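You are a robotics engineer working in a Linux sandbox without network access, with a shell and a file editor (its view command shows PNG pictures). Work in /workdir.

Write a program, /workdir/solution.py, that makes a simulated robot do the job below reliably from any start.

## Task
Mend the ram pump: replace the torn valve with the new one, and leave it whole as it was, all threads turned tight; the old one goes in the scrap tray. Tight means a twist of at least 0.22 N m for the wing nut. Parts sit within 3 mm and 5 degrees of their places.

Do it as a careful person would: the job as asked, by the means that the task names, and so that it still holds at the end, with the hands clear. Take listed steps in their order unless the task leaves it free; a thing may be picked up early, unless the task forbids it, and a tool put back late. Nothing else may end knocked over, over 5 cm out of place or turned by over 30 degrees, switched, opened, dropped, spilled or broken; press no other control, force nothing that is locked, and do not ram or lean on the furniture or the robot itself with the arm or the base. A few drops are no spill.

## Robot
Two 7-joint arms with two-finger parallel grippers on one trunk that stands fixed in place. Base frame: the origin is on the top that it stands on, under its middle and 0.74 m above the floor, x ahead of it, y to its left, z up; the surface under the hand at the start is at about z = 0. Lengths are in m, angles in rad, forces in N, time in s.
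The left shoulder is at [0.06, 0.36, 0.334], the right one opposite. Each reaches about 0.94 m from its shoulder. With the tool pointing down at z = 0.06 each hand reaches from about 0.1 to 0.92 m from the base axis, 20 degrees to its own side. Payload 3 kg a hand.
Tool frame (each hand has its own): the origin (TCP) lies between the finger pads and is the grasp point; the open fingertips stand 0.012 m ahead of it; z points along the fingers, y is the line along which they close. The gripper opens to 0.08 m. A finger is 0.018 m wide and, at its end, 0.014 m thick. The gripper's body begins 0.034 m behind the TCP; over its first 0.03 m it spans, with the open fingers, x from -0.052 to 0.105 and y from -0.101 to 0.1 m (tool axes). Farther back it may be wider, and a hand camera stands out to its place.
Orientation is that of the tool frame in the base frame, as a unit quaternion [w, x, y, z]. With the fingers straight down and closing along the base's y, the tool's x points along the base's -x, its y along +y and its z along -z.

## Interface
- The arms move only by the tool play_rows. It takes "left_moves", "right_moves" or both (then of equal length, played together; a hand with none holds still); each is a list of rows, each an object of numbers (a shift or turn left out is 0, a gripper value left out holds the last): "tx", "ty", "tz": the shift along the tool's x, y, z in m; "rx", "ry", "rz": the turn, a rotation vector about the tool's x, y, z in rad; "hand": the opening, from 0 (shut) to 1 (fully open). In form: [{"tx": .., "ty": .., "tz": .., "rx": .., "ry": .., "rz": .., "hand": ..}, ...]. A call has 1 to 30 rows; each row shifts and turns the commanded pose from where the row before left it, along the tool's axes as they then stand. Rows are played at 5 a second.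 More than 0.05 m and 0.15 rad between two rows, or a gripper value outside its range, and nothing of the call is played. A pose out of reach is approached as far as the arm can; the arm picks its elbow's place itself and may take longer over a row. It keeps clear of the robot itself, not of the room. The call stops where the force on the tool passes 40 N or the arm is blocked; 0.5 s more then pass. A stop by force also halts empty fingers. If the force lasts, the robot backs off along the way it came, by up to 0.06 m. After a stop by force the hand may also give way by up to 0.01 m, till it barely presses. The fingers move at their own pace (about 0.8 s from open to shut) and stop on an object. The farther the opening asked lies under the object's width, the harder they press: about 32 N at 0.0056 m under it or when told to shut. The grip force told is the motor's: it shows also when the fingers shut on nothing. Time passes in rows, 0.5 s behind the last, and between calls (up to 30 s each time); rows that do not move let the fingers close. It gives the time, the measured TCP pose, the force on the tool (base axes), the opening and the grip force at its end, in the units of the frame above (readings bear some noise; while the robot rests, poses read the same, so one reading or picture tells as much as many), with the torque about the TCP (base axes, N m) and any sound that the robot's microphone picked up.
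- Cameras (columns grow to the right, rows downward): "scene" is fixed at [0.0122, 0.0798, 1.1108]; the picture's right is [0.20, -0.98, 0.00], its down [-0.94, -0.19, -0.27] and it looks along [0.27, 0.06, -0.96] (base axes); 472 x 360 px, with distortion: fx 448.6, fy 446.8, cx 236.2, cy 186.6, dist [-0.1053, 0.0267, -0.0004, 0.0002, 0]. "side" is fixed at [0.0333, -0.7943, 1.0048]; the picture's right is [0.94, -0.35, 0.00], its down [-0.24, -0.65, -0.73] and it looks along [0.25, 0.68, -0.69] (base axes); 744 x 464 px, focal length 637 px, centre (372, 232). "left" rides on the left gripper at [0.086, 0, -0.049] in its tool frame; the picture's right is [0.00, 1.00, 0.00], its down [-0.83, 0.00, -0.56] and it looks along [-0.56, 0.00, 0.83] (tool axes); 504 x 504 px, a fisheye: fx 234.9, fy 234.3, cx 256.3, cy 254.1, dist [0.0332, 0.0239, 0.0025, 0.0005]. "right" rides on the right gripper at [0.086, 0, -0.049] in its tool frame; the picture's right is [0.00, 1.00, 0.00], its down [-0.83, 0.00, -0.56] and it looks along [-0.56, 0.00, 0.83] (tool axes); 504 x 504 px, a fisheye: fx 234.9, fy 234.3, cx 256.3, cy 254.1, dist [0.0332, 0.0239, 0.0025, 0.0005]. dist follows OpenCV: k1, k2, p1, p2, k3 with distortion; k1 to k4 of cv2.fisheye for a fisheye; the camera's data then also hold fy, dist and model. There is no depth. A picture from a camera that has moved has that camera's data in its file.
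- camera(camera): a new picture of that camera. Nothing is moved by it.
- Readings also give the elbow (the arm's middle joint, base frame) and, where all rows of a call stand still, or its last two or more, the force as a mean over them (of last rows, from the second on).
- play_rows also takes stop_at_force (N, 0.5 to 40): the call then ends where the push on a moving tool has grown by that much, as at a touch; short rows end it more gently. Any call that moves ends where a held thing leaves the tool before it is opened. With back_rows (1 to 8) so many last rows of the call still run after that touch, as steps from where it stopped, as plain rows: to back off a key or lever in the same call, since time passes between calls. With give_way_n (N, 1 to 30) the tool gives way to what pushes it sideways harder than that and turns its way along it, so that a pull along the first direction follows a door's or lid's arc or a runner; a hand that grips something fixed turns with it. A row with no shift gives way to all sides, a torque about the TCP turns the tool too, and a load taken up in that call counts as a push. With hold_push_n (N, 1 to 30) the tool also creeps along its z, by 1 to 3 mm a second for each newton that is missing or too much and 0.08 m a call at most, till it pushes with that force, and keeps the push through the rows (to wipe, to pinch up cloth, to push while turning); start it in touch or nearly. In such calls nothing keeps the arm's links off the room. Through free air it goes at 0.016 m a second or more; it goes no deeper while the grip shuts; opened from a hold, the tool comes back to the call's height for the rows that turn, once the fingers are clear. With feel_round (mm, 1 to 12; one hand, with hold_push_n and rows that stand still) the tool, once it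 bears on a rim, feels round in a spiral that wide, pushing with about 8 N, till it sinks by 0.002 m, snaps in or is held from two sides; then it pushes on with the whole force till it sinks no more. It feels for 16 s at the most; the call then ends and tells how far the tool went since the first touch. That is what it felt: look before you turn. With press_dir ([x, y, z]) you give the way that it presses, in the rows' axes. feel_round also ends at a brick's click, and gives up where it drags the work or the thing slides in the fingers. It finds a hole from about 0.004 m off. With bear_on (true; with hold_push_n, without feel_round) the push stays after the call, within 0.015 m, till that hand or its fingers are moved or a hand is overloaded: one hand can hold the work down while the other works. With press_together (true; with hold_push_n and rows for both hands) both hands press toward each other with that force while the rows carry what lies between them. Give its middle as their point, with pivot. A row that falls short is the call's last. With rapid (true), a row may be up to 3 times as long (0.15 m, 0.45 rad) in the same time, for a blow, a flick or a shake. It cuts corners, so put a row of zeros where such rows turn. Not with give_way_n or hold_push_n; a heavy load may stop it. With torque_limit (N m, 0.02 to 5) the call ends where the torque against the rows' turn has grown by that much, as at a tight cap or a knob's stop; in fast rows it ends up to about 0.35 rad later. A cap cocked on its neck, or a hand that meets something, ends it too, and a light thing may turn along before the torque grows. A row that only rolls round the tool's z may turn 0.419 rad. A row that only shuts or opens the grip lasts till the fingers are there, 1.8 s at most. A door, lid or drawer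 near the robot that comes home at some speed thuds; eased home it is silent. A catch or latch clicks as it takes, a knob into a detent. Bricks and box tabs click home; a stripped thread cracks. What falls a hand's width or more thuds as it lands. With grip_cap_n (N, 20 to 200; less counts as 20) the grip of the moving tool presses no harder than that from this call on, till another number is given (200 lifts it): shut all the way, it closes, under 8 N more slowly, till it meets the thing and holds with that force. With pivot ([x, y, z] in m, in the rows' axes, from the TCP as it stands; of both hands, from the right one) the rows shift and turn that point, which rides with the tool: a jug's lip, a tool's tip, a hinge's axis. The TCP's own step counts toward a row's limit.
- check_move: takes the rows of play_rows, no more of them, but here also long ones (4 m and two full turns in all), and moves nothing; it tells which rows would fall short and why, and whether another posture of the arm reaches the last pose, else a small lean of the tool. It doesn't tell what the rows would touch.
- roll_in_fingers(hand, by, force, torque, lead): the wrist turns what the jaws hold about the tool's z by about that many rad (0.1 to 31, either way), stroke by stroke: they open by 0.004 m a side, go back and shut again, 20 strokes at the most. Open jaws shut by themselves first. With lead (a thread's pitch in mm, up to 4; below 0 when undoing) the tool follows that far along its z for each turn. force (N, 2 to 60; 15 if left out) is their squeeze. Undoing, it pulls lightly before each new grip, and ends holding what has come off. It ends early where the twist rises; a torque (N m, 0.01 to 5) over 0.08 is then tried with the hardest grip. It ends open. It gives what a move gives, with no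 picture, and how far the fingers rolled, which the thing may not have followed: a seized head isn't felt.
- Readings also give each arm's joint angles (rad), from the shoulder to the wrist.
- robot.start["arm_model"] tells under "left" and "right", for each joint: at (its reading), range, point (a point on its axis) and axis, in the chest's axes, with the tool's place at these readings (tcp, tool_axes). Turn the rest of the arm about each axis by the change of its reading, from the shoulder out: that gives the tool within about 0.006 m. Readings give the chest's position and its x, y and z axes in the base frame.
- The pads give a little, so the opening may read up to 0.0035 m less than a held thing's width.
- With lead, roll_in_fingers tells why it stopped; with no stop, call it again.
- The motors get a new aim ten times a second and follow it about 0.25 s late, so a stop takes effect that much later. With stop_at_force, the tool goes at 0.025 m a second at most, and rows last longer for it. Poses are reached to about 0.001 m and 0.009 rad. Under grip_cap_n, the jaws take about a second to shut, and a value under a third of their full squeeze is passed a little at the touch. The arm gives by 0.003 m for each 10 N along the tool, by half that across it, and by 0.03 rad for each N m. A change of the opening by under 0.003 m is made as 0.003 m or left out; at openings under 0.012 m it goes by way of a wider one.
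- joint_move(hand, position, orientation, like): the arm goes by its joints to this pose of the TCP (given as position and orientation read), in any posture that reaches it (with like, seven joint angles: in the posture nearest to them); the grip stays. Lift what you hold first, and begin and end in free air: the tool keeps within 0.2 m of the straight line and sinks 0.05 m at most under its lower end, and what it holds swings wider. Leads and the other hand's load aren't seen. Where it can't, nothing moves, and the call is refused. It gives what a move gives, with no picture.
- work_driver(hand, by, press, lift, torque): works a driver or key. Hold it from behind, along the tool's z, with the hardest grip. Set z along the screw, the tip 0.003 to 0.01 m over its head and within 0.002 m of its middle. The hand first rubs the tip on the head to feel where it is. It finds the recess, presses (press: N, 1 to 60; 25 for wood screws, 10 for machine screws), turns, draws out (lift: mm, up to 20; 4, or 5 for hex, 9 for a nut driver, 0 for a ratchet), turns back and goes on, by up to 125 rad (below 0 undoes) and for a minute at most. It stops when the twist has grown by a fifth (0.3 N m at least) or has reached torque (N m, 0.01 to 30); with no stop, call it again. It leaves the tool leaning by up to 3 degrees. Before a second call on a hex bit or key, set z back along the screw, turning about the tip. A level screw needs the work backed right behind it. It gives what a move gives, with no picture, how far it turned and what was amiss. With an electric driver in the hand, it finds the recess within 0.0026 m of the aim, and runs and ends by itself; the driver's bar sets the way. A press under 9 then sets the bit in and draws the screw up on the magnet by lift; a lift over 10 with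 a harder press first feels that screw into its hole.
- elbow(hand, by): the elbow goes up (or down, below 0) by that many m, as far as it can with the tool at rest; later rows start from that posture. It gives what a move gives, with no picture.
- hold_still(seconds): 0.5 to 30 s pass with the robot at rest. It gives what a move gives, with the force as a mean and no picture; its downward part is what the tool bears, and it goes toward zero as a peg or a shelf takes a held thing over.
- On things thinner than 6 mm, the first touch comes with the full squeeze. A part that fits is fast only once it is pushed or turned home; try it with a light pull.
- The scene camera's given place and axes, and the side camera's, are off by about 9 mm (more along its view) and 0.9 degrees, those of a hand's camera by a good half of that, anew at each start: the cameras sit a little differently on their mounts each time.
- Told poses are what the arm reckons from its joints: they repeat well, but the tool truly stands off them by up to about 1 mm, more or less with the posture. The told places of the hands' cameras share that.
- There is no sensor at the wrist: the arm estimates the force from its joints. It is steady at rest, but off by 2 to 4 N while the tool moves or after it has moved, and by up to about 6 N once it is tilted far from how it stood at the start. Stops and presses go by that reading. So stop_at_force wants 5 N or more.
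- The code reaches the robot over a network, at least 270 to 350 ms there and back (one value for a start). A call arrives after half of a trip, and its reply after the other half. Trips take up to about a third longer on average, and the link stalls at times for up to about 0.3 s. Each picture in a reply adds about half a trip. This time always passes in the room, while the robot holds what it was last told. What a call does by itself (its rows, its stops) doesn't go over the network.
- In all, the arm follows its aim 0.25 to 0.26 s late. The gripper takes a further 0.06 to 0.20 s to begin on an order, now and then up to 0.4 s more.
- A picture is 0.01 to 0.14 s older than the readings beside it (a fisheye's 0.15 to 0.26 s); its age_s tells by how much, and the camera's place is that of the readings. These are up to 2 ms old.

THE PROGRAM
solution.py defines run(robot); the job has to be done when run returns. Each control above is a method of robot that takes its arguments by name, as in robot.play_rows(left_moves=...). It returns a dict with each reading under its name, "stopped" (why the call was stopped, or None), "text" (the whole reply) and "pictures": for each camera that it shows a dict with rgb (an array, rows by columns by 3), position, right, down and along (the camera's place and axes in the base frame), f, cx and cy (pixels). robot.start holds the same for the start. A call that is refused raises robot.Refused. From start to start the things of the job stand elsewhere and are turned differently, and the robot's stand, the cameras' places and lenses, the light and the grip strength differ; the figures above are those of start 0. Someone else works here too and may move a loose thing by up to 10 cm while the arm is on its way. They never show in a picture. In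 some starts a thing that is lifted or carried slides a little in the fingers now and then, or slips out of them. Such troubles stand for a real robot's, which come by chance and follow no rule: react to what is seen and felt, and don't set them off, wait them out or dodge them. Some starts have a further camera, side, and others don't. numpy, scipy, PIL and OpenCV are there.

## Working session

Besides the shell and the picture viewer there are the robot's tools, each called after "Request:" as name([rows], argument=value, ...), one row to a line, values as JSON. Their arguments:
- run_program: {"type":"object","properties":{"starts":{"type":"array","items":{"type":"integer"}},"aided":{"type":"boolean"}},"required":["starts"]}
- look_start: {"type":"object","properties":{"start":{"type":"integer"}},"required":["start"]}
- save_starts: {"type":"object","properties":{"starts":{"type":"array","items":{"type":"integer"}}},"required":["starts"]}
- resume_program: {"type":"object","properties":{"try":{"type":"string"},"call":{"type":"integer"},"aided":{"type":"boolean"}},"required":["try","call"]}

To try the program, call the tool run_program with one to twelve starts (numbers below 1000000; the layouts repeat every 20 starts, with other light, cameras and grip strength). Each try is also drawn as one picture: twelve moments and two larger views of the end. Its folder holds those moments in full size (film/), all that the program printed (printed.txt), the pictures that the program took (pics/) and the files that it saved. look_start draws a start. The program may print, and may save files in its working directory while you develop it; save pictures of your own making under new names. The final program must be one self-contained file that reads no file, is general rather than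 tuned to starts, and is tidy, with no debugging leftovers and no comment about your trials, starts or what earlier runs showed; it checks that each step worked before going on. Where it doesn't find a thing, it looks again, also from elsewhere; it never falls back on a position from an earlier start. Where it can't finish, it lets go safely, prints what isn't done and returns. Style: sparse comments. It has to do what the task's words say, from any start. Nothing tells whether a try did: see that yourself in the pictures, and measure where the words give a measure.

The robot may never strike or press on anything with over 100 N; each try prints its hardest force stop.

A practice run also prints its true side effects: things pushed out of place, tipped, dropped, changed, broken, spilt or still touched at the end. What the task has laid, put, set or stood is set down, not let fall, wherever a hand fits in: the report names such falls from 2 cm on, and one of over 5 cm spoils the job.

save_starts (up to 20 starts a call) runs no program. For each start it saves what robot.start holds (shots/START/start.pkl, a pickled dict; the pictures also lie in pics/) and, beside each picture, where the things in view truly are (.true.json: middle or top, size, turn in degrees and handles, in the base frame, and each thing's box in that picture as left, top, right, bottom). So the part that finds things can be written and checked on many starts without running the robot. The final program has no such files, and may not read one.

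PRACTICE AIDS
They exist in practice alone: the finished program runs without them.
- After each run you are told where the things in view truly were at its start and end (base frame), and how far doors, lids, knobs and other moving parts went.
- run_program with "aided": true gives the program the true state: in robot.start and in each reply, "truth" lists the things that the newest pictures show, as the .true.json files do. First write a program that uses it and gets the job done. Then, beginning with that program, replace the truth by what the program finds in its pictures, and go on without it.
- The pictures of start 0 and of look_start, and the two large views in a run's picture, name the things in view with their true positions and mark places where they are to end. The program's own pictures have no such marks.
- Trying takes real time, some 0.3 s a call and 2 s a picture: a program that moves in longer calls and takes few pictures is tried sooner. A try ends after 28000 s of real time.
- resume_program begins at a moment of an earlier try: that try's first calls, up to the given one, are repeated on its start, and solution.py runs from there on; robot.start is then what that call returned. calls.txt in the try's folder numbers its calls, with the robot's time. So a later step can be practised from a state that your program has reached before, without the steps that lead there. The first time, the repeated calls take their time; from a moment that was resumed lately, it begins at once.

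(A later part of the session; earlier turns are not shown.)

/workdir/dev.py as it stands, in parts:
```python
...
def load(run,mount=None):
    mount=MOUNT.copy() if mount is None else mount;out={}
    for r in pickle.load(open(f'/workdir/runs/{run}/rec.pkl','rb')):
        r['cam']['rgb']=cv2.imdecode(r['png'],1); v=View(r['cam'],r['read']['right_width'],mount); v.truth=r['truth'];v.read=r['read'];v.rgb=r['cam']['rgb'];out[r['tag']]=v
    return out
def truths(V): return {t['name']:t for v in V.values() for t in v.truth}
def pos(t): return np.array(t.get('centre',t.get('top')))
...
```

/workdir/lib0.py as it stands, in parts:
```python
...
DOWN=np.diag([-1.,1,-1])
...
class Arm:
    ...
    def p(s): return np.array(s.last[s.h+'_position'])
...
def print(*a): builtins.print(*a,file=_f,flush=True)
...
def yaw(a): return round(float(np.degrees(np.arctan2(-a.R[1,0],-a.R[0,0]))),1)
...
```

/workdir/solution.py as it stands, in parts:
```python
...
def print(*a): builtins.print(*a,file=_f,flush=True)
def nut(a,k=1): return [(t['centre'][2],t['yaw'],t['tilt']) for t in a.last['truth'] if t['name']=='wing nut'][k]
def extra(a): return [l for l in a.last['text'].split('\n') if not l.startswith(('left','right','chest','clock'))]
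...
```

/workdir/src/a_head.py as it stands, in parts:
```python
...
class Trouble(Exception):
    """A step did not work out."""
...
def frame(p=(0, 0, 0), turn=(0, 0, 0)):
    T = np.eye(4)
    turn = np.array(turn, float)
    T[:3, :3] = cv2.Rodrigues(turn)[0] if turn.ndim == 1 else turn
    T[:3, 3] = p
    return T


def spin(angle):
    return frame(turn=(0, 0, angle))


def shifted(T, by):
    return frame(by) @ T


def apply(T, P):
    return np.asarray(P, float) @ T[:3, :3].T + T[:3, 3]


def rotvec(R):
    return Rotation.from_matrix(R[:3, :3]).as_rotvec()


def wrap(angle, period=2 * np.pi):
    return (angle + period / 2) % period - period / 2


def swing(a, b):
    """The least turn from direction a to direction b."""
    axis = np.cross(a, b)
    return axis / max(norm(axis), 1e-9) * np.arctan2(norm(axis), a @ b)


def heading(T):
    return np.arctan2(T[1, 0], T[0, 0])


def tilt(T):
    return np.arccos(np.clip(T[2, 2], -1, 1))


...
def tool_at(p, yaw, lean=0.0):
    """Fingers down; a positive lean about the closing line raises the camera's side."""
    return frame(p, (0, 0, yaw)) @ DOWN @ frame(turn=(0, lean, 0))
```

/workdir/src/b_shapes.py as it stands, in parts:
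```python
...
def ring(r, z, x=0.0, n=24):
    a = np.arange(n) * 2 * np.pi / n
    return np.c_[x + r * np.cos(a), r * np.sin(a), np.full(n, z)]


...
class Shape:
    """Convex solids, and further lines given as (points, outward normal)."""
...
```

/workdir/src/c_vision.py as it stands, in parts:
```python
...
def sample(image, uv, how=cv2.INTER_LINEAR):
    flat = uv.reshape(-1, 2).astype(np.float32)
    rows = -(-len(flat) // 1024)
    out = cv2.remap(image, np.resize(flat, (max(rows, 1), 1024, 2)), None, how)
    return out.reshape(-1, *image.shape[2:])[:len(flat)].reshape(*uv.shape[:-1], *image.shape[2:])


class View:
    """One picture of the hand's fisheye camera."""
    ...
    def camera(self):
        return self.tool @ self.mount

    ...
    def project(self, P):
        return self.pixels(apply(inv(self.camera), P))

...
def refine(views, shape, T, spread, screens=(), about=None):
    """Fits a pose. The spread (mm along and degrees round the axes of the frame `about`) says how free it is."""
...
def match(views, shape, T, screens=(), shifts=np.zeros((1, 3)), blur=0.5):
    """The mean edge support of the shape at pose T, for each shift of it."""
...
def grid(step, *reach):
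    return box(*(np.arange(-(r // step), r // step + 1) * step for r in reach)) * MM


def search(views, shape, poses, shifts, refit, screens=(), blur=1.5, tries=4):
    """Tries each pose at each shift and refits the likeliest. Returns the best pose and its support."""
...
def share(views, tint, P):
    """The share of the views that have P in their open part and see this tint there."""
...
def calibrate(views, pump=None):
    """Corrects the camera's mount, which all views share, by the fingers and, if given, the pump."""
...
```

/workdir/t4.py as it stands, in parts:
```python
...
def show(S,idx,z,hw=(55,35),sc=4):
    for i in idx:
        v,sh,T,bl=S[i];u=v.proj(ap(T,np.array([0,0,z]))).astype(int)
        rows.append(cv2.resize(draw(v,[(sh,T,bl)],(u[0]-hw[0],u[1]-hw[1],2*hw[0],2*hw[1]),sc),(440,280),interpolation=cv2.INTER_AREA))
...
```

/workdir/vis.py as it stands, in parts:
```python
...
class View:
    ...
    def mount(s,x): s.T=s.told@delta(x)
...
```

View /workdir/m0.png

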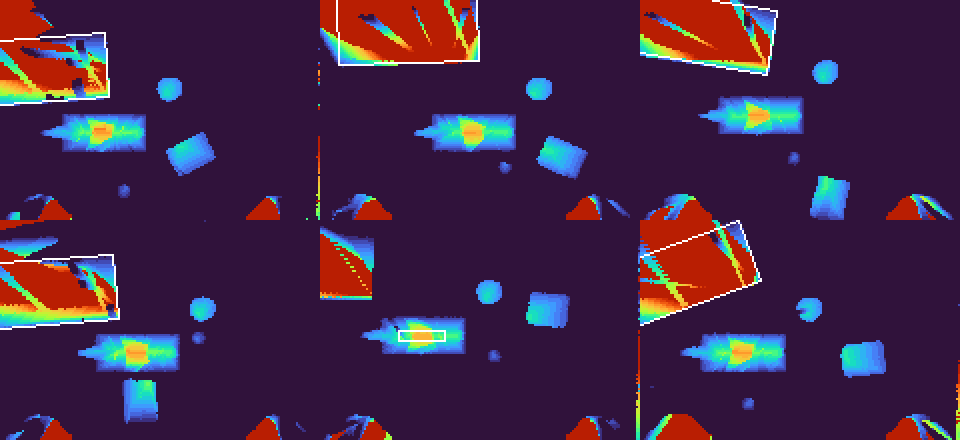

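```bash
cd /workdir && cat > src/d_arm.py <<'E'

# ---------------------------------------------------------------- the arm

FULL_OPENING = 0.08


class Arm:
    def __init__(self, robot, side):
        self.robot, self.side, self.state = robot, side, robot.start
        chest = frame(self.state['chest position'], np.array(self.state['chest axes']).T)
        self.shoulder = apply(chest, self.state['arm_model'][side]['point'][1])
        self.mount = MOUNT.copy()
        self.offsets = []

    def read(self, name):
        return np.array(self.state[f'{self.side}_{name}'])

    @property
    def pose(self):
        offset = np.median(self.offsets[-9:], axis=0) if self.offsets else 0
        return frame(self.read('position') + offset, Rotation.from_quat(np.roll(self.read('orientation'), -1)).as_matrix())

    @property
    def width(self):
        return float(self.read('width'))

    def easy_yaw(self, p):
        """The yaw at which the last joint is in the middle of its range."""
        return np.arctan2(p[1] - self.shoulder[1], p[0] - self.shoulder[0]) + 45 * DEG

    def split(self, T):
        """A pose as position, lean and unwrapped yaw."""
        lean, middle = swing(-UP, T[:3, 2]), self.easy_yaw(T[:3, 3])
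        return np.r_[T[:3, 3], lean, middle + wrap(heading(frame(turn=-lean) @ T @ DOWN) - middle)]

    def path(self, start, goals, step=0.04, turn=0.14):
        poses = [start]
        for goal in goals:
            a, b = self.split(poses[-1]), self.split(goal)
            n = int(max(norm((b - a)[:3]) / step, (norm((b - a)[3:6]) + abs(b[6] - a[6])) / turn)) + 1
            poses += [frame(x[:3], x[3:6]) @ spin(x[6]) @ DOWN for x in np.linspace(a, b, n + 1)[1:]]
        return poses

    @staticmethod
    def rows(poses):
        steps = [inv(a) @ b for a, b in zip(poses, poses[1:])]
        return [dict(zip(('tx', 'ty', 'tz', 'rx', 'ry', 'rz'), map(float, np.r_[d[:3, 3], rotvec(d)]))) for d in steps]

    def play(self, rows, **options):
        """Returns why the rows were stopped, or None."""
        for k in range(0, len(rows), 30):
            self.state = self.robot.play_rows(**{f'{self.side}_moves': rows[k:k + 30]}, **options)
            if self.state['stopped']:
                return self.state['stopped']
        return None

    def must(self, rows, **options):
        stopped = self.play(rows, **options)
        if stopped:
            raise Trouble(f'a move was stopped: {stopped}')

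    def reaches(self, *goals):
        rows = self.rows(self.path(self.pose, goals, 0.12, 0.8))
        return f'{self.side} hand would fall short' not in self.robot.check_move(**{f'{self.side}_moves': rows[:30]})

    def miss(self, goal):
        error = inv(self.pose) @ goal
        return max(norm(error[:3, 3]), 0.05 * norm(rotvec(error)))

    def move(self, *goals, step=0.04, within=None):
        self.must(self.rows(self.path(self.pose, goals, step)))
        for _ in range(3):
            if self.miss(goals[-1]) < (within or 3 * MM):
                break
            self.must(self.rows(self.path(self.pose, goals[-1:], step)))
        if self.miss(goals[-1]) > 5 * MM:
            raise Trouble('a pose was not reached')

    def touch(self, goal, force=6, step=4 * MM):
        """Goes toward the goal until it meets something; tells whether it did."""
        return bool(self.play(self.rows(self.path(self.pose, [goal], step)), stop_at_force=force))

    def rise(self, height, step=0.01):
        self.move(shifted(self.pose, height * UP), step=step)

    def grip(self, opening, **options):
        self.play([dict(hand=float(opening / FULL_OPENING))], **options)

    def look(self):
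        self.must([{}])
        view = View(self.robot.camera(camera=self.side)['pictures'][self.side], self.width, self.mount)
        self.offsets.append(view.tool[:3, 3] - self.read('position'))
        return view


def hand_points(opening):
    """Points on the hand in its frame, and the room (m) that each can do without."""
    half = opening / MM / 2
    fingers = np.vstack([box((-9, 9), (-half - 14, -half, half, half + 14), (12, 0)),
                         box((-11, 11), (-half - 27, half + 27), (-20,))])
    body = np.vstack([box((-22, 0, 22), np.linspace(-101, 101, 15), (-34,)),
                      box((-32, 32), np.linspace(-101, 101, 15), (-65, -100)),
                      box(np.linspace(30, 106, 7), (-18, 0, 18), (-34, -75)),
                      box((-52,), (-18, 18), (-50, -90))] + [ring(48, z, n=12) for z in (-110, -150, -190)])
    return np.vstack([fingers, body]) * MM, np.r_[np.full(len(fingers), 0.012), np.zeros(len(body))]


def wrist_points(T, shoulder):
    """Points on the wrist and the near forearm, for elbows that lie roughly over the line to the shoulder."""
    along = T[:3, 2]
    top = T[:3, 3] - 0.207 * along
    inward = (shoulder - top) * [1, 1, 0]
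    points = []
    for angle in np.array([-25, 0, 25]) * DEG:
        forearm = apply(spin(angle), inward / norm(inward))
        out = forearm - along * (forearm @ along)
        out /= norm(out)
        across = np.cross(along, out)
        centres = [top + 0.088 * out + s * across for s in np.linspace(-0.07, 0.07, 7)]
        centres += [top + 0.044 * out, top + 0.088 * out + 0.07 * (forearm + UP)]
        points += [centre + 0.052 * d for centre in centres for d in (-UP, out, -out, across, -across)]
    return np.array(points)

E
cat > src/e_bench.py <<'E'

# ---------------------------------------------------------------- the bench

CELL = 0.006
CELLS = np.stack(np.meshgrid(np.arange(0, 0.75, CELL), np.arange(-0.54, 0.54, CELL), [0.0], indexing='ij'), -1)[:, :, 0]


def carve(views):
    """How high each cell may be filled: up to the first place through which some view shows bare wood."""
    P = CELLS[:, :, None] + np.arange(0.006, 0.28, 0.012)[:, None] * UP
    solid = np.ones(P.shape[:3], bool)
    for view in views:
        wood = cv2.dilate(cv2.erode(view.tints['wood'], np.ones((7, 7))), np.ones((5, 5)))
        solid[solid] = sample(wood * view.open, view.project(P[solid])) < 0.5
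    return ndimage.grey_closing(ndimage.grey_opening(np.cumprod(solid, 2).sum(2) * 0.012, 2), 4)


def footprint(shape, T, margin):
    outline = (apply(T, shape.points)[:, 1::-1] - CELLS[0, 0, 1::-1]) / CELL
    mask = np.zeros(CELLS.shape[:2], np.uint8)
    cv2.fillConvexPoly(mask, cv2.convexHull(outline.round().astype(np.int32)), 1)
    return ndimage.distance_transform_edt(1 - mask) * CELL <= margin


def blobs(views, tint, z, area, hidden):
    """The middles of the patches of a tint, at height z, of about this area."""
    fine = CELL / 3
    P = box(np.arange(0, 0.75, fine), np.arange(-0.54, 0.54, fine), [z]).reshape(-1, 3 * CELLS.shape[1], 3)
    mask = (share(views, tint, P) > 0.4) & ~np.kron(hidden, np.ones((3, 3), bool))
    labels, count = ndimage.label(ndimage.binary_fill_holes(ndimage.binary_closing(mask)))
    sizes = np.bincount(labels.ravel()) * fine ** 2 / area
    order = sorted(range(1, count + 1), key=lambda k: abs(np.log(sizes[k])))
    return [P[labels == k].mean(0) for k in order if 0.15 < sizes[k] < 3]


class Room:
    """The free space over a map of heights."""

    def __init__(self, heights):
        self.heights = heights
        self.distance = (ndimage.distance_transform_edt(np.arange(0.003, 0.36, CELL) > heights[..., None]) - 0.5) * CELL

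    def gap(self, P):
        index = ((P - CELLS[0, 0]) / CELL - [0, 0, 0.5]).T
        return ndimage.map_coordinates(self.distance, index, order=1, mode='nearest')

    def spacing(self, taller):
        return ndimage.distance_transform_edt(self.heights <= taller) * CELL

E
cat > t7.py <<'E'
from dev import *
CAL=pickle.load(open('cal15.pkl','rb'));ims=[]
for run in CAL:
    V=load(run,CAL[run][0]);tr=truths(V);P=CAL[run][1];t0=time.process_time()
    W=[V[k] for k in ('s1','s2','s3','s4','h0','h180')]
    L=apply(inv(P),CELLS);hid=(abs(L[...,0])<0.075)&(abs(L[...,1])<0.045)
    b=blobs(W,'red',0.004,0.001,hid);c=pos(tr['new valve'])
    print(run,'valve',[((x-c)[:2]*1e3).round() for x in b],end=' ')
    T,q=search(W,VALVE,[frame(b[0]*[1,1,0])],grid(1.5,8,8,0),lambda T:refine(W,VALVE,T,(3,3,0.3,0,0,0)),blur=1,tries=2);print((T[:3,3]-c)[:2]*1e3,'%.2f'%q,end=' ')
    b=blobs(W,'grey',0.02,0.013,hid);c=pos(tr['ram scrap']);print('tray',[((x-c)[:2]*1e3).round() for x in b],end=' ')
    for x in b:
        T,q=search(W,TRAY,[frame(x*[1,1,0],a*UP) for a in np.arange(0,180,5)*DEG],grid(3,15,15,0),lambda T:refine(W,TRAY,T,(4,4,0.5,0,0,4)),tries=2);print((T[:3,3]-c)[:2]*1e3,'%.1f %.2f'%(wrap(heading(T)/DEG-tr['ram scrap']['yaw'],180),q),end=' ')
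    print('%.1fs'%(time.process_time()-t0))
E
python3 t7.py
```

```text
015_start101 valve [array([0., 1.])] [-0.78 -0.34] 0.74 tray [array([-1., -6.]), array([-334.,  621.]), array([-350.,  -66.]), array([-71., 360.]), array([-385.,  276.]), array([  3., 430.])] [ 1.22 -0.14] -0.3 0.70 [-325.58  605.79] -25.1 0.11 [-342.76  -51.17] -35.4 0.15 [-65.05 358.78] 32.7 0.08 [-398.03  276.38] -73.7 0.17 [-12.35 446.77] -1.1 0.14 2.6s
015_start103 valve [array([ 1., -1.])] [-0.25 -1.2 ] 0.74 tray [array([-3., -2.]), array([-197.,  445.]), array([-238.,   95.]), array([101., 318.]), array([ 17., 175.])] [-0.5   1.41] -0.8 0.78 [-178.77  443.57] 14.5 0.15 [-254.2    91.64] 70.0 0.16 [107.34 307.18] -24.7 0.14 [ 31.09 180.99] -29.8 0.09 2.3s
015_start104 valve [array([ 3., -1.])] [1.15 0.78] 0.62 tray [array([-3., -1.]), array([ -64., -196.]), array([-94., 148.]), array([245., 296.]), array([163., 123.])] [4.14 1.22] -0.0 0.76 [ -54.24 -179.4 ] 74.3 0.12 [-110.54  146.92] 41.6 0.17 [234.53 301.02] -52.5 0.12 [169.37 127.4 ] 36.4 0.10 2.3s
015_start105 valve [array([ 1., -0.]), array([499., 275.]), array([486., 434.])] [ 0.94 -0.65] 0.60 tray [array([-1., -4.]), array([-194., -101.]), array([-187.,  591.]), array([-229.,  240.]), array([114., 326.]), array([ 29., 172.]), array([ 35., 351.])] [2.58 0.66] 0.7 0.76 [-185.01  -84.3 ] -24.2 0.19 [-179.83  573.26] 59.6 0.14 [-243.56  241.19] -62.3 0.18 [111.45 331.77] -74.6 0.11 [ 45.65 189.83] 25.4 0.14 [ 44.44 340.93] 24.0 0.20 3.1s
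015_start106 valve [array([1., 2.])] [-0.41 -0.6 ] 0.74 tray [array([-220., -301.]), array([-0., -3.]), array([-378., -120.]), array([-366.,  580.]), array([-411.,  224.]), array([-104.,  260.]), array([-103.,  424.]), array([-24., 428.])] [-225.58 -319.2 ] -62.8 0.13 [-1.23  1.53] -0.4 0.76 [-370.13 -103.85] -20.7 0.14 [-348.9   572.55] 74.4 0.16 [-424.55  224.09] -57.2 0.16 [-87.12 262.69] -73.0 0.11 [-93.31 406.78] 26.8 0.16 [-39.61 444.68] 14.9 0.13 3.5s
015_start108 valve [array([ 1., -0.]), array([401., 346.])] [-0.01 -0.39] 0.76 tray [array([  63., -432.]), array([-1., -2.]), array([226., 230.]), array([-62., 447.]), array([ -66., -261.]), array([-103.,   90.])] [  59.83 -450.  ] 5.2 0.13 [2.42 1.02] 0.5 0.74 [232.78 239.9 ] -78.6 0.11 [-50.96 434.46] -27.0 0.12 [ -50.69 -247.65] 72.6 0.10 [-103.04   76.3 ] -82.7 0.17 2.6s
015_start110 valve [array([ 3., -1.]), array([581., 402.])] [0.02 0.47] 0.62 tray [array([-2., -1.]), array([-206., -201.]), array([-201.,  508.]), array([  11., -375.]), array([-240.,  149.]), array([-194., -372.]), array([ 48., 339.]), array([-35., 185.])] [0.12 3.14] -0.4 0.77 [-190.72 -184.28] -71.0 0.11 [-183.26  503.4 ] 15.8 0.12 [  20.33 -390.5 ] 60.7 0.18 [-258.87  150.83] 75.9 0.17 [-182.43 -387.4 ] 46.4 0.13 [ 29.98 329.02] -39.4 0.12 [-26.35 180.7 ] 61.4 0.12 3.3s
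015_start112 valve [array([ 0., -0.])] [ 0.21 -1.  ] 0.78 tray [array([-0.,  1.]), array([-123., -399.]), array([-112.,  294.]), array([-155.,  -53.]), array([186.,  90.]), array([102., -69.]), array([108., 106.])] [ 1.65 -2.31] -0.5 0.76 [-111.46 -382.56] 42.5 0.16 [-110.04  279.38] -54.3 0.14 [-158.09  -52.49] -1.1 0.20 [181.98 105.64] -79.5 0.12 [117.06 -57.03] -89.5 0.16 [111.98 120.48] 86.9 0.20 2.9s
015_start114 valve [array([-0., -0.])] [-0.5  -0.64] 0.77 tray [array([ 0., -3.]), array([-357.,  535.]), array([-401.,  189.]), array([-60., 414.]), array([-145.,  266.])] [0.55 1.57] -0.7 0.76 [-357.4   520.28] 15.7 0.15 [-414.79  183.5 ] 81.9 0.14 [-67.59 411.93] -38.9 0.11 [-130.42  268.2 ] -28.8 0.11 2.1s
015_start115 valve [array([0., 1.])] [-0.19  0.58] 0.77 tray [array([-0., -3.]), array([-377.,  554.]), array([-424.,  205.]), array([-119.,  290.]), array([-38., 446.]), array([-119.,  448.])] [0.98 2.34] 0.1 0.74 [-377.99  539.71] 47.8 0.13 [-436.7   202.06] -75.5 0.13 [-104.3  307.1] 7.4 0.10 [-50.71 430.57] -1.8 0.14 [-107.49  452.76] 4.6 0.16 2.4s
015_start117 valve [array([1., 1.])] [0.33 0.84] 0.73 tray [array([ 1., -4.]), array([-306.,  564.]), array([-347.,  212.]), array([ -5., 431.]), array([-94., 292.])] [2.18 2.26] -0.3 0.78 [-300.78  549.19] 25.6 0.13 [-361.16  208.29] -87.4 0.15 [ -1.5  424.53] -14.4 0.11 [-78.06 299.13] -17.4 0.11 2.0s
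015_start118 valve [array([-0.,  0.])] [-0.78  0.55] 0.73 tray [array([-2., -5.]), array([-232.,  568.]), array([-279.,  190.]), array([ 62., 410.]), array([-26., 269.]), array([-21., 448.]), array([-77., 617.])] [0.93 1.75] 0.2 0.82 [-216.8   553.92] 47.8 0.09 [-285.05  188.51] 86.2 0.15 [ 65.39 406.23] -7.2 0.11 [-12.39 279.33] -9.0 0.10 [-10.4  439.56] -7.4 0.22 [-92.07 631.97] -26.4 0.02 2.7s
```

```bash
cd /workdir && cat > src/f_job.py <<'E'

# ---------------------------------------------------------------- the job

PITCH = 1.25 * MM
TIGHT = 0.55
SURE = 0.42
SURVEY = (((0.32, -0.22, 0.42), 0), ((0.28, 0.08, 0.42), 0), ((0.40, 0.12, 0.42), 170), ((0.42, -0.20, 0.42), 170))
REST = (0.36, 0.60, 0.50)


class Part:
    """Lengths in mm: grip height, width between the pads, opening, and how far it slides on till it sits."""

    def __init__(self, name, shape, tint, area, grip, span, opening, lead, across=None, soft=False):
        self.name, self.shape, self.tint, self.across, self.soft = name, shape, tint, across, soft
        self.area = area * MM * MM
        self.grip, self.span, self.opening, self.lead = np.array([grip, span, opening, lead]) * MM
        self.radius = norm(shape.points[:, :2], axis=1).max()
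        self.top = shape.points[:, 2].max()
        self.pose = self.home = self.held = self.last_hold = None
        self.on_pump = False


class Job:
    def __init__(self, robot):
        self.arm, self.idle = Arm(robot, 'right'), Arm(robot, 'left')
        self.nuts = [Part('wing nut', NUT, 'brass', 330, 16, 39.4, 56, 3, 90 * DEG) for _ in range(2)]
        self.yoke = Part('yoke', YOKE, 'grey', 4200, 14, 30, 50, 21, 0.0)
        self.dome = Part('air dome', DOME, 'red', 4000, 96, 57.6, 80, 6)
        self.torn = Part('torn valve', VALVE, 'grey', 900, 21, 15.2, 36, 25)
        self.fresh = Part('new valve', VALVE, 'red', 1000, 21, 15.2, 36, 25, soft=True)
        self.parts = [*self.nuts, self.yoke, self.dome, self.torn, self.fresh]
        self.pump = self.tray = self.fixed = self.views = None
        self.table = 0.0

    # ---- finding things

    def survey(self, shift=(0, 0, 0)):
        self.arm.move(shifted(self.arm.pose, max(0, 0.36 - self.arm.pose[2, 3]) * UP))
        views = []
        for p, yaw in SURVEY:
            self.arm.move(tool_at(np.add(p, shift), yaw * DEG))
            views.append(self.arm.look())
        return views

    def find_pump(self):
        arm = self.arm
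        self.idle.move(tool_at(self.idle.pose[:3, 3] + 0.03 * UP, 0), tool_at(REST, 0))
        for shift in ((0, 0, 0), (0.05, 0.04, 0.04), (0.03, -0.06, -0.03)):
            views = self.survey(shift)
            calibrate(views)
            red = share(views, 'red', CELLS[:, :, None] + np.arange(0.09, 0.175, 0.02)[:, None] * UP).mean(2)
            red = ndimage.gaussian_filter(red, 2)
            if red.max() < 0.3:
                continue
            spot = CELLS[np.unravel_index(red.argmax(), red.shape)]
            for z, yaw, opening in ((0.38, 75, 0.08), (0.27, 75, 0.04), (0.27, -15, 0.02), (0.27, -105, 0.06), (0.38, -105, 0.08)):
                arm.move(tool_at(spot + z * UP, arm.easy_yaw(spot) + yaw * DEG))
                arm.grip(opening)
                views.append(arm.look())
            close = views[-4:-1]
            pump, _ = search(close, PUMP, [frame(spot, a * UP) for a in np.arange(0, 180, 4) * DEG], grid(2, 16, 16, 0),
                             lambda T: refine(close, PUMP, T, (4, 4, 3, 0, 0, 3)), blur=3, tries=2)
            pump = calibrate(views, calibrate(views, pump))
            if match(close, PUMP, pump)[0] > SURE:
                break
        else:
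            raise Trouble('the pump was not found')
        self.pump, self.table, self.views = pump, pump[2, 3], views
        places = [(-STUD_X, NUT_Z), (STUD_X, NUT_Z), (0, YOKE_Z), (0, SEAT_Z), (0, SEAT_Z), (0, SEAT_Z)]
        for part, (x, z) in zip(self.parts, places):
            part.home = pump @ frame((x * MM, 0, z * MM))
            if part is not self.fresh:
                part.pose, part.on_pump = part.home, True
        self.tray = self.spot_tray(views)
        self.fresh.pose = self.spot(self.fresh, views)
        self.chart(views)

    def near_pump(self, x, y):
        local = abs(apply(inv(self.pump), CELLS))
        return (local[..., 0] < x) & (local[..., 1] < y)

    def spot_tray(self, views):
        for p in blobs(views, 'grey', self.table + 0.02, 0.013, self.near_pump(0.075, 0.045))[:6]:
            poses = [frame((*p[:2], self.table), a * UP) for a in np.arange(0, 180, 5) * DEG]
            T, support = search(views, TRAY, poses, grid(3, 15, 15, 0),
                                lambda T: refine(views, TRAY, T, (4, 4, 0, 0, 0, 4)), tries=2)
            if support > SURE:
                return T
        raise Trouble('the scrap tray was not found')

    def spot(self, part, views):
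        for p in blobs(views, part.tint, self.table + 0.004, part.area, self.near_pump(0.075, 0.045))[:6]:
            T, support = search(views, part.shape, [frame((*p[:2], self.table))], grid(1.5, 8, 8, 0),
                                lambda T: refine(views, part.shape, T, (3, 3, 0, 0, 0, 0)), blur=1, tries=2)
            if support > SURE:
                return T
        raise Trouble(f'the {part.name} was not found')

    def loose(self, but=None):
        return [p for p in self.parts if p is not but and p.pose is not None and p.held is None and not p.on_pump]

    def chart(self, views):
        heights = carve(views)
        heights[footprint(TRAY, self.tray, 0.018)] = 0
        for part in self.loose():
            heights[footprint(part.shape, part.pose, 0.018)] = 0
        for base in (self.arm.shoulder, self.idle.shoulder):
            heights[norm(CELLS[..., :2] - base[:2], axis=-1) < 0.15] = 0
        # Thin tops such as a spout do not show, so whatever else stands there counts as tall.
        heights[(heights > 0.03) & (heights < 0.19) & ~self.near_pump(0.16, 0.07) & (CELLS[..., 0] > 0.1)] = 0.19
        heights[self.near_pump(0.07, 0.02)] = 0.214
        self.fixed = heights

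    def room(self, but=None):
        heights = self.fixed.copy()
        rim = footprint(TRAY, self.tray, 0.003)
        rim &= ~ndimage.binary_erosion(rim, iterations=2)
        heights = np.maximum(heights, rim * 0.029)
        for part in self.loose(but):
            top = apply(part.pose, part.shape.points)[:, 2].max()
            heights = np.maximum(heights, footprint(part.shape, part.pose, 0) * top)
        return Room(heights)

    # ---- moving about

    def gap(self, T, opening, room, load=None):
        points, grace = hand_points(opening)
        hand = apply(T, points)
        gaps = [(room.gap(hand) + grace).min(), room.gap(wrist_points(T, self.arm.shoulder)).min(),
                (hand[:, 2] - self.table + 2.5 * grace).min()]
        if load is not None:
            gaps.append(room.gap(apply(T @ load.held, load.shape.points[::20])).min())
        return min(gaps)

    def route(self, goal, room):
        """Up, across as low as there is room, and down."""
        here = self.arm.pose
        load = next((p for p in self.parts if p.held is not None), None)
        for z in np.arange(max(here[2, 3], goal[2, 3]), 0.43, 0.015):
            ends = [shifted(T, (z - T[2, 3]) * UP) for T in (here, goal)]
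            if all(self.gap(T, self.arm.width, room, load) > 0.02 for T in self.arm.path(ends[0], ends[1:], 0.02)):
                return [*ends, goal]
        return [shifted(T, max(0.42 - T[2, 3], 0) * UP) for T in (here, goal)] + [goal]

    def travel(self, goal, but=None):
        self.arm.move(*self.route(goal, self.room(but)))

    def choose(self, options, part):
        """Of these (tool pose, drawback), the one with the most room that the arm reaches."""
        arm, room, rated = self.arm, self.room(part), []
        for T, drawback in options:
            way = [T @ frame((0, 0, -back)) for back in (0, 0.05, 0.1)]
            gap = min(self.gap(W, part.opening, room) for W in way)
            wrist = min(norm(wrist_points(W, arm.shoulder).mean(0) - arm.shoulder) for W in way)
            x = arm.split(T)
            twist = abs(x[6] - arm.easy_yaw(x[:3]))
            if gap > 2 * MM and twist < 150 * DEG:
                cost = 60 * max(0.025 - gap, 0) + 40 * max(0.24 - wrist, 0) + norm(x[3:6]) + 0.05 * twist ** 2
                rated.append((cost + drawback, T))
        for _, T in sorted(rated, key=lambda pair: pair[0])[:25]:
            if arm.reaches(*self.route(T @ frame((0, 0, -0.1)), room), T):
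                return T
        raise Trouble(f'there is no room for the hand at the {part.name}')

    # ---- holding things

    def check_hold(self, part):
        """Measures how the part lies in the fingers."""
        view = self.arm.look()
        if view.width < 0.4 * part.span:
            part.held = None
            raise Trouble(f'the {part.name} is not in the hand')
        shape = part.shape
        if part.soft:
            squash = inv(part.held[:3, :3]) @ np.diag([1, min(1, view.width / part.span), 1]) @ part.held[:3, :3]
            shape = Shape([c @ squash for c in shape.solids], [(c @ squash, n) for c, n in shape.lines])
        T = refine([view], shape, view.tool @ part.held, (1, 0.5, 0.1, 0.1, 0.3, 0.1), about=view.tool)
        part.held = inv(view.tool) @ T
        return match([view], shape, T)[0]

    def close_on(self, part):
        self.arm.grip(part.span - 2.5 * MM if part.soft else 0)
        if not 0.6 * part.span < self.arm.width < part.span + 3 * MM:
            raise Trouble(f'the fingers missed the {part.name}')
        part.held = inv(self.arm.pose) @ part.pose
        part.held[1, 3] = -part.grip * part.held[1, 2]

    def let_go(self, part):
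        part.pose, part.last_hold, part.held = self.arm.pose @ part.held, part.held, None
        self.arm.grip(part.opening)

    def pump_yaw(self, part):
        """The hand's yaw for this part: clear of the studs, and easy on the wrist."""
        if part in self.nuts:
            return self.arm.easy_yaw(part.home[:3, 3]) + 90 * DEG
        yaw = heading(self.pump) - (0 if part is self.yoke else 35 * DEG)
        easy = self.arm.easy_yaw(self.pump[:3, 3])
        return easy + wrap(yaw - easy, np.pi)

    def take_off(self, part):
        arm = self.arm
        if part in self.nuts:
            self.unscrew(part)
        else:
            grasp = tool_at(part.pose[:3, 3] + part.grip * UP, self.pump_yaw(part))
            arm.grip(part.opening)
            self.travel(shifted(grasp, (0.25 - grasp[2, 3]) * UP))
            arm.move(shifted(grasp, 0.035 * UP), within=0.5 * MM)
            arm.look()
            if arm.touch(grasp, 8):
                raise Trouble(f'the fingers met something over the {part.name}')
            arm.move(grasp, within=0.4 * MM)
            self.close_on(part)
        part.on_pump = False
        arm.rise(part.lead + 0.012, step=0.005)
        self.check_hold(part)

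    def pick_up(self, part):
        arm = self.arm
        arm.grip(part.opening)
        yaws = np.arange(0, 360, 15) * DEG if part.across is None else part.across + np.array([0, np.pi])
        options = []
        for yaw, lean in itertools.product(yaws, np.array([0, 15, -15, 30, 45]) * DEG):
            hold = tool_at(part.grip * UP, yaw, lean)
            change = 0 if part.last_hold is None else norm(rotvec(part.last_hold @ hold))
            options.append((part.pose @ hold, 0.3 * min(change, 0.5)))
        hold = inv(part.pose) @ self.choose(options, part)
        self.travel(part.pose @ hold @ frame((0, 0, -0.1)), part)
        views = []
        for back in (0.1, 0.045):
            arm.move(part.pose @ hold @ frame((0, 0, -back)))
            views.append(arm.look())
            spread = (2, 2, 0, 0, 0, 0 if part.across is None else 4)
            T, support = search(views, part.shape, [part.pose], grid(1, 6, 6, 0),
                                lambda T: refine(views, part.shape, T, spread), blur=1, tries=2)
            if support < SURE:
                raise Trouble(f'the {part.name} is not where it was')
            part.pose = T
        if arm.touch(part.pose @ hold, 8):
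            raise Trouble(f'the fingers met something over the {part.name}')
        arm.move(part.pose @ hold, within=0.4 * MM)
        self.close_on(part)
        arm.rise(0.025, step=0.005)
        self.check_hold(part)

    def upright(self, part, place, yaw):
        """The tool pose that stands the held part at this place with the hand at this yaw."""
        T = tool_at((0, 0, 0), yaw)
        T = frame(turn=swing((T @ part.held)[:3, 2], UP)) @ T
        return shifted(T, place - (T @ part.held)[:3, 3])

    def parking(self, part):
        room = self.room(part)
        heights = np.maximum(room.heights, footprint(TRAY, self.tray, 0) * 0.029)
        low, tall = Room(heights).spacing(0.005), room.spacing(0.05)
        reach = norm(CELLS[..., :2] - self.arm.shoulder[:2], axis=-1)
        lack = np.maximum(np.maximum(0.16 - tall, (0.15 if part.top > 0.05 else part.radius + 0.06) - low), 0)
        cost = lack + 0.05 * norm(CELLS - self.pump[:3, 3], axis=-1)
        cost[(reach < 0.34) | (reach > 0.7) | (CELLS[..., 0] < 0.17) | (CELLS[..., 0] > 0.6) | (CELLS[..., 1] < -0.42)
             | (norm(CELLS[..., :2] - self.idle.shoulder[:2], axis=-1) < 0.28)] = np.inf
        return CELLS[np.unravel_index(cost.argmin(), cost.shape)] + self.table * UP

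    def set_down(self, part, options):
        arm = self.arm
        goal = self.choose(options, part)
        self.travel(goal @ frame((0, 0, -0.1)))
        arm.move(goal @ frame((0, 0, -0.02)))
        self.check_hold(part)
        if not arm.touch(shifted(goal, -0.008 * UP), 6, 3 * MM):
            raise Trouble(f'the {part.name} met no ground')
        self.let_go(part)
        arm.move(arm.pose @ frame((0, 0, -0.06)), step=0.02)

    def park(self, part):
        place = self.parking(part)
        self.set_down(part, [(self.upright(part, place, yaw), 0) for yaw in np.arange(0, 360, 15) * DEG])
        part.pose = frame((*part.pose[:2, 3], self.table), heading(part.pose) * UP)

    def discard(self, part):
        options = []
        for x, yaw, lean in itertools.product((0, -0.025, 0.025), np.arange(0, 360, 20) * DEG, np.array([0, 15, 30, 42]) * DEG):
            T = tool_at((0, 0, 0), yaw, lean)
            points = apply(T @ part.held, part.shape.points)
            foot = np.r_[points[:, :2].mean(0), points[:, 2].min()]
            options.append((shifted(T, apply(self.tray, (x, 0, 0.004)) - foot), 4 * abs(x)))
        self.set_down(part, options)

    def lower_home(self, part):
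        """Brings the held part onto its pin, ring or studs, as far down as it slides."""
        arm = self.arm
        place = part.home[:3, 3] + (7.5 * MM * UP if part in self.nuts else 0)

        def goal():
            return self.upright(part, place, self.pump_yaw(part))
        self.travel(shifted(goal(), (0.225 - place[2]) * UP))
        arm.move(shifted(goal(), (part.lead + 0.012) * UP), within=0.5 * MM)
        self.check_hold(part)
        arm.move(shifted(goal(), (part.lead + 0.003) * UP), within=0.25 * MM)
        arm.touch(shifted(goal(), -0.004 * UP), 7, 2 * MM)
        if arm.pose[2, 3] - goal()[2, 3] > 1.5 * MM:
            arm.play([{}] * 5, hold_push_n=8, feel_round=3)
        if abs(arm.pose[2, 3] - goal()[2, 3]) > 1.5 * MM:
            raise Trouble(f'the {part.name} did not go home')

    def put_on(self, part):
        self.lower_home(part)
        if part in self.nuts:
            self.screw(part)
        else:
            self.let_go(part)
            part.pose, part.on_pump = part.home, True
        self.arm.rise(0.25 - self.arm.pose[2, 3], step=0.03)

    # ---- the wing nuts

    def see_nut(self, nut, spread=15):
        """Measures the height and turn of a nut on its stud."""
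        view = self.arm.look()
        poses = [nut.pose @ spin(a * DEG) for a in np.arange(-spread, spread + 1, 5)]
        T, support = search([view], NUT, poses, grid(0.5, 0, 0, 2),
                            lambda T: refine([view], NUT, T, (0.1, 0.1, 1, 0, 0, 4)), blur=1, tries=2)
        if support < SURE:
            raise Trouble('a wing nut is not on its stud')
        nut.pose = frame((*nut.home[:2, 3], T[2, 3]), heading(T) * UP)
        return T[2, 3] - nut.home[2, 3]

    def roll(self, angle, pace=0.4):
        n = int(abs(angle) / pace) + 1
        return [dict(rz=float(-angle / n))] * n

    def face_nut(self, nut, way, across):
        """Turns the open hand to a yaw from which it can turn the nut this way; returns how far it can."""
        arm = self.arm
        easy = arm.easy_yaw(nut.home[:3, 3])
        yaw = easy - way * 65 * DEG + wrap(heading(nut.pose) + across - easy + way * 65 * DEG, np.pi)
        arm.must(self.roll(yaw - arm.split(arm.pose)[6]))
        arm.move(tool_at(nut.pose[:3, 3] + nut.grip * UP, yaw), within=0.5 * MM)
        return easy + way * 90 * DEG - yaw

    def stroke(self, nut, way, press=0.0):
        turn = self.face_nut(nut, way, 90 * DEG)
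        self.close_on(nut)
        self.turn_held(nut, turn, press)

    def turn_held(self, nut, turn, press):
        rise = turn / (2 * np.pi) * PITCH
        self.arm.must([dict(tz=float(press - rise / 2))] + self.roll(turn))
        nut.pose = shifted(nut.pose @ spin(turn), rise * UP)

    def is_free(self):
        z = self.arm.pose[2, 3]
        self.arm.must([dict(tz=-3 * MM)])
        return self.arm.pose[2, 3] - z > 1.6 * MM

    def release_nut(self, nut):
        nut.last_hold, nut.held = nut.held, None
        self.arm.grip(nut.opening)

    def wrench(self, nut, way, turn=None):
        """Turns the nut with the fingers against its wings; tells whether it came up tight."""
        arm = self.arm
        room = self.face_nut(nut, way, 0)
        start, slack = arm.split(arm.pose)[6], way * 47 * DEG
        arm.grip(0.025)
        arm.must(self.roll(0.7 * slack))
        rest = 0.3 * slack + (room if turn is None else turn)
        tight = arm.play(self.roll(rest, 0.11), torque_limit=TIGHT if way < 0 else 1.2)
        turned = arm.split(arm.pose)[6] - start - slack
        twist = arm.read('moment')[2]
        arm.must(self.roll(-0.4 * slack))
        twist -= arm.read('moment')[2]
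        arm.grip(nut.opening)
        nut.pose = shifted(nut.pose @ spin(turned), turned / (2 * np.pi) * PITCH * UP)
        return bool(tight) and twist > 0.7 * TIGHT

    def reach_nut(self, nut):
        self.arm.grip(nut.opening)
        easy = self.arm.easy_yaw(nut.home[:3, 3])
        self.travel(tool_at(nut.home[:3, 3] + 0.06 * UP, easy + wrap(heading(nut.pose) + 90 * DEG - easy, np.pi)))
        height = self.see_nut(nut, 90)
        self.arm.move(tool_at(nut.pose[:3, 3] + nut.grip * UP, self.arm.split(self.arm.pose)[6]), step=0.015)
        return height

    def unscrew(self, nut):
        if self.reach_nut(nut) < 1 * MM:
            self.wrench(nut, 1, 60 * DEG)
        for _ in range(24):
            self.face_nut(nut, 1, 90 * DEG)
            height = self.see_nut(nut)
            self.stroke(nut, 1)
            if height > 4.5 * MM and self.is_free():
                return
            self.release_nut(nut)
        raise Trouble('a wing nut does not come off')

    def screw(self, nut):
        nut.pose = self.arm.pose @ nut.held
        self.turn_held(nut, -np.pi, 0.5 * MM)
        if self.is_free():
            raise Trouble('a wing nut did not take the thread')
        self.release_nut(nut)
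        nut.on_pump = True
        for _ in range(24):
            self.face_nut(nut, -1, 90 * DEG)
            if self.see_nut(nut) < 1.1 * MM:
                return self.tighten(nut)
            self.stroke(nut, -1)
            self.release_nut(nut)
        raise Trouble('a wing nut does not run down')

    def tighten(self, nut):
        for _ in range(6):
            if self.wrench(nut, -1):
                return
        raise Trouble('a wing nut does not come tight')

    # ---- the whole of it

    def mend(self):
        self.find_pump()
        for part in (*self.nuts, self.yoke, self.dome):
            self.take_off(part)
            self.park(part)
        self.take_off(self.torn)
        self.discard(self.torn)
        for part in (self.fresh, self.dome, self.yoke, *self.nuts):
            self.pick_up(part)
            if part is self.fresh and abs(part.held[2, 2]) < 0.995:
                self.park(part)
                self.pick_up(part)
            self.put_on(part)
        self.arm.rise(0.1, step=0.04)
        self.arm.look()


def run(robot):
    try:
        Job(robot).mend()
    except Trouble as trouble:
        print('Not done:', trouble)
E
cat > src/z_dev.py <<'E'

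# ======================= development harness (never shipped) =======================
import pickle as _pk, time as _tm, traceback as _tb, builtins as _bi
_f = open('log.txt', 'w'); _rec = open('rec.bin', 'wb'); _S = dict(n=0, depth=0, truth={}, clock=0, job=None, pics=0)
np.set_printoptions(precision=1, suppress=True, linewidth=250)
def _log(*a): _bi.print('%4d %4.0f' % (_S['n'], _S['clock']), ' ' * _S['depth'], *a, file=_f, flush=True)
def _p(T): return '(%.1f %.1f %.1f y%.1f t%.1f)' % (*(T[:3, 3] * 1e3), heading(T) / DEG, tilt(T) / DEG)
def _h(T): return 'held(%.2f %.2f %.2f lean %.1f %.1f)' % (*(T[:3, 3] * 1e3), np.arcsin(T[0, 2]) / DEG, np.arcsin(T[1, 2]) / DEG)
_NAMES = {'wing nut': 'wing nut', 'yoke': 'yoke bar', 'air dome': 'air dome', 'torn valve': 'torn', 'new valve': 'new valve'}
def _true(part, T):
    c = [t for t in _S.get('now') or [] if _NAMES[part.name] in t['name'] and 'centre' in t]
    if not c or T is None: return ''
    mid = apply(T, (0, 0, part.top / 2)); t = min(c, key=lambda t: norm(mid - t['centre']))
    return 'TRUE-est %s tilt %s yaw %s' % ((np.array(t['centre']) - mid) * 1e3, t.get('tilt'), t.get('yaw'))
class _Proxy:
    def __init__(s, r): s.r = r; s.start = r.start; s.Refused = r.Refused
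    def __getattr__(s, name):
        def call(**k):
            _S['n'] += 1; r = getattr(s.r, name)(**k); _S['clock'] = r.get('clock', _S['clock'])
            if name == 'camera':
                _S['now'] = r.get('truth'); p = dict(r['pictures'][k['camera']]); p.pop('rgb'); j = _S['job']
                _pk.dump(dict(n=_S['n'], cam=p, truth=r.get('truth'), width=j.arm.width, mount=j.arm.mount.copy(), pump=j.pump, tray=j.tray,
                              parts=[(q.name, q.pose, q.held, q.on_pump) for q in j.parts], stack=[f.name for f in _tb.extract_stack()][-8:]), _rec); _rec.flush()
                for t in r.get('truth') or []:
                    if t['name'] in ('tin oiler', 'leaflet', 'scrap tray', 'ram scrap', 'new valve'):
                        c = np.array(t.get('centre', t.get('top'))); o = _S['truth'].get(t['name']); _S['truth'][t['name']] = c
                        if o is not None and norm(o - c) > 0.004 and (t['name'] != 'new valve' or j.fresh.held is None): _log('!! MOVED', t['name'], o * 1e3, c * 1e3)
            elif name == 'play_rows':
                extra = [l for l in r['text'].split('\n') if l and not l.startswith(('left', 'right', 'chest', 'clock', 'truth'))]
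                o = {a: b for a, b in k.items() if 'moves' not in a}
                if r['stopped'] or o or any('sound' in e or 'hear' in e for e in extra):
                    _log('.', o, 'z%.1f' % (r['right_position'][2] * 1e3), 'F', r['right_force'], 'Mz', r['right_moment'][2], 'w', r['right_width'], ' | '.join(extra)[:260])
            return r
        return call
def _wrap(name, show=None, enter=False):
    f = getattr(Job, name, None)
    if f is None: return
    def g(self, *a, **k):
        part = a[0] if a and isinstance(a[0], Part) else None
        if enter: _log('>', name, part.name if part else ''); _S['depth'] += 1
        try: r = f(self, *a, **k)
        except Trouble as e:
            if not getattr(e, 'seen', 0): _log('!! TROUBLE in', name, ':', e, '| tool', _p(self.arm.pose), 'w', self.arm.width); e.seen = 1
            raise
        finally: _S['depth'] -= enter
        if show: _log(name, show(self, part, r))
        return r
    setattr(Job, name, g)
for _n in ('take_off', 'pick_up', 'put_on', 'discard', 'hunt', 'recover', 'stand_up', 'screw'): _wrap(_n, None, True)
_wrap('park', lambda j, p, r: _p(p.pose), True)
_wrap('find_pump', lambda j, p, r: _p(j.pump))
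_wrap('choose', lambda j, p, r: '%s' % (j.arm.split(r) * np.r_[1e3, 1e3, 1e3, [1 / DEG] * 4]))
_wrap('check_hold', lambda j, p, r: '%s q%s w%.1f %s' % (_h(p.held), r and round(r, 2), j.arm.width * 1e3, _true(p, j.arm.pose @ p.held)))
_wrap('close_on', lambda j, p, r: '%s w%.1f g%.0f F%s %s' % (_h(p.held), j.arm.width * 1e3, j.arm.read('grip_force'), j.arm.read('force'), '' if p.on_pump else _true(p, p.pose)))
_wrap('see_nut', lambda j, p, r: 'h%.2f y%.1f q%.2f %s' % (r * 1e3, heading(p.pose) / DEG, _S['q'], _true(p, p.pose)))
_wrap('is_free', lambda j, p, r: '%s F%s' % (r, j.arm.read('force')))
_wrap('wrench', lambda j, p, r: '%s y%.1f Mz %s' % (r, heading(p.pose) / DEG, j.arm.read('moment')[2]))
_wrap('lower_home', lambda j, p, r: 'off home %s F%s joints %s' % (((j.arm.pose @ p.held)[:3, 3] - p.home[:3, 3]) * 1e3, j.arm.read('force'), j.arm.read('joint angles')))
_search = search
def search(*a, **k):
    r = _search(*a, **k); _S['q'] = r[1]; return r
_init = Job.__init__
def _new(self, robot): _init(self, robot); _S['job'] = self
Job.__init__ = _new
_run = run
def run(robot):
    t0 = _tm.process_time()
    try: _run(_Proxy(robot))
    except Exception: _log(_tb.format_exc()); raise
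    _log('END cpu %.0f' % (_tm.process_time() - t0))
E
cat > build.sh <<'E'
#!/bin/sh
cd /workdir
cat src/[a-y]_*.py > solution.py
[ "$1" = final ] || cat src/z_dev.py >> solution.py
python3 -c "import solution" && rm -f log.txt rec.bin; wc -l solution.py
E
chmod +x build.sh; ./build.sh
```

```text
1049 solution.py
```

Request:
run_program(starts=[0,9,11], aided=true)

```text
start 0: the program ran to its end; ended at 581 s after 416 calls; force stops 0; side effects: none; picture: runs/016_start0/film.png
truly, at the start (base frame, m): new valve middle [0.263, 0.118, 0.011], turned -72.0 degrees; air dome middle [0.37, 0.12, 0.132], turned -90.0 degrees; yoke bar middle [0.37, 0.12, 0.187], turned -90.0 degrees; wing nut middle [0.37, 0.175, 0.202], turned -90.0 degrees; wing nut middle [0.37, 0.065, 0.202], turned -90.0 degrees; ram scrap top [0.316, -0.123, 0.004], turned -68.0 degrees; leaflet middle [0.551, 0.419, 0.133], turned -79.0 degrees; tin oiler middle [0.5, -0.08, 0.088], turned -86.0 degrees
truly, at the end (base frame, m): new valve middle [0.263, 0.118, 0.011], turned -72.0 degrees; air dome middle [0.59, 0.096, 0.033], turned -84.0 degrees; yoke bar middle [0.541, -0.276, 0.005], turned -120.0 degrees; wing nut middle [0.39, -0.251, 0.011], turned 180.0 degrees; wing nut middle [0.187, -0.036, 0.011], turned -134.0 degrees; torn valve middle [0.37, 0.12, 0.081], turned -90.0 degrees; ram scrap top [0.316, -0.123, 0.004], turned -68.0 degrees; tin oiler middle [0.5, -0.08, 0.088], turned -86.0 degrees; leaflet middle [0.551, 0.419, 0.133], turned -79.0 degrees
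Not done: a move was stopped: stopped in row 11 (right hand): the held thing left the tool; the commanded pose is now the measured one

start 9: the program ran to its end; ended at 50 s after 34 calls; force stops 0; side effects: none; picture: runs/016_start9/film.png
truly, at the start (base frame, m): new valve middle [0.401, -0.044, 0.011], turned -125.0 degrees; air dome middle [0.27, 0.07, 0.132], turned -90.0 degrees; yoke bar middle [0.27, 0.07, 0.187], turned -90.0 degrees; wing nut middle [0.27, 0.125, 0.202], turned -90.0 degrees; wing nut middle [0.27, 0.015, 0.202], turned -90.0 degrees; ram scrap top [0.2, -0.259, 0.004], turned -121.0 degrees; leaflet middle [0.454, 0.436, 0.133], turned -93.0 degrees
truly, at the end (base frame, m): new valve middle [0.401, -0.044, 0.011], turned -125.0 degrees; air dome middle [0.27, 0.07, 0.132], turned -90.0 degrees; yoke bar middle [0.27, 0.07, 0.187], turned -90.0 degrees; wing nut middle [0.27, 0.125, 0.202], turned -90.0 degrees; wing nut middle [0.27, 0.015, 0.202], turned -90.0 degrees; ram scrap top [0.2, -0.259, 0.004], turned -121.0 degrees; tin oiler middle [0.4, -0.13, 0.088], turned -86.0 degrees
Not done: the scrap tray was not found

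start 11: the program ran to its end; ended at 50 s after 34 calls; force stops 0; side effects: none; picture: runs/016_start11/film.png
truly, at the start (base frame, m): new valve middle [0.474, 0.162, 0.011], turned 88.0 degrees; air dome middle [0.37, 0.17, 0.132], turned -90.0 degrees; yoke bar middle [0.37, 0.17, 0.187], turned -90.0 degrees; wing nut middle [0.37, 0.225, 0.202], turned -90.0 degrees; wing nut middle [0.37, 0.115, 0.202], turned -90.0 degrees; ram scrap top [0.118, 0.106, 0.004], turned 74.0 degrees; tin oiler middle [0.5, -0.03, 0.088], turned -86.0 degrees; leaflet middle [0.597, 0.481, 0.133], turned -96.0 degrees
truly, at the end (base frame, m): new valve middle [0.474, 0.162, 0.011], turned 88.0 degrees; air dome middle [0.37, 0.17, 0.132], turned -90.0 degrees; yoke bar middle [0.37, 0.17, 0.187], turned -90.0 degrees; wing nut middle [0.37, 0.225, 0.202], turned -90.0 degrees; wing nut middle [0.37, 0.115, 0.202], turned -90.0 degrees; ram scrap top [0.118, 0.106, 0.004], turned 74.0 degrees; tin oiler middle [0.5, -0.03, 0.088], turned -86.0 degrees
Not done: the scrap tray was not found
```

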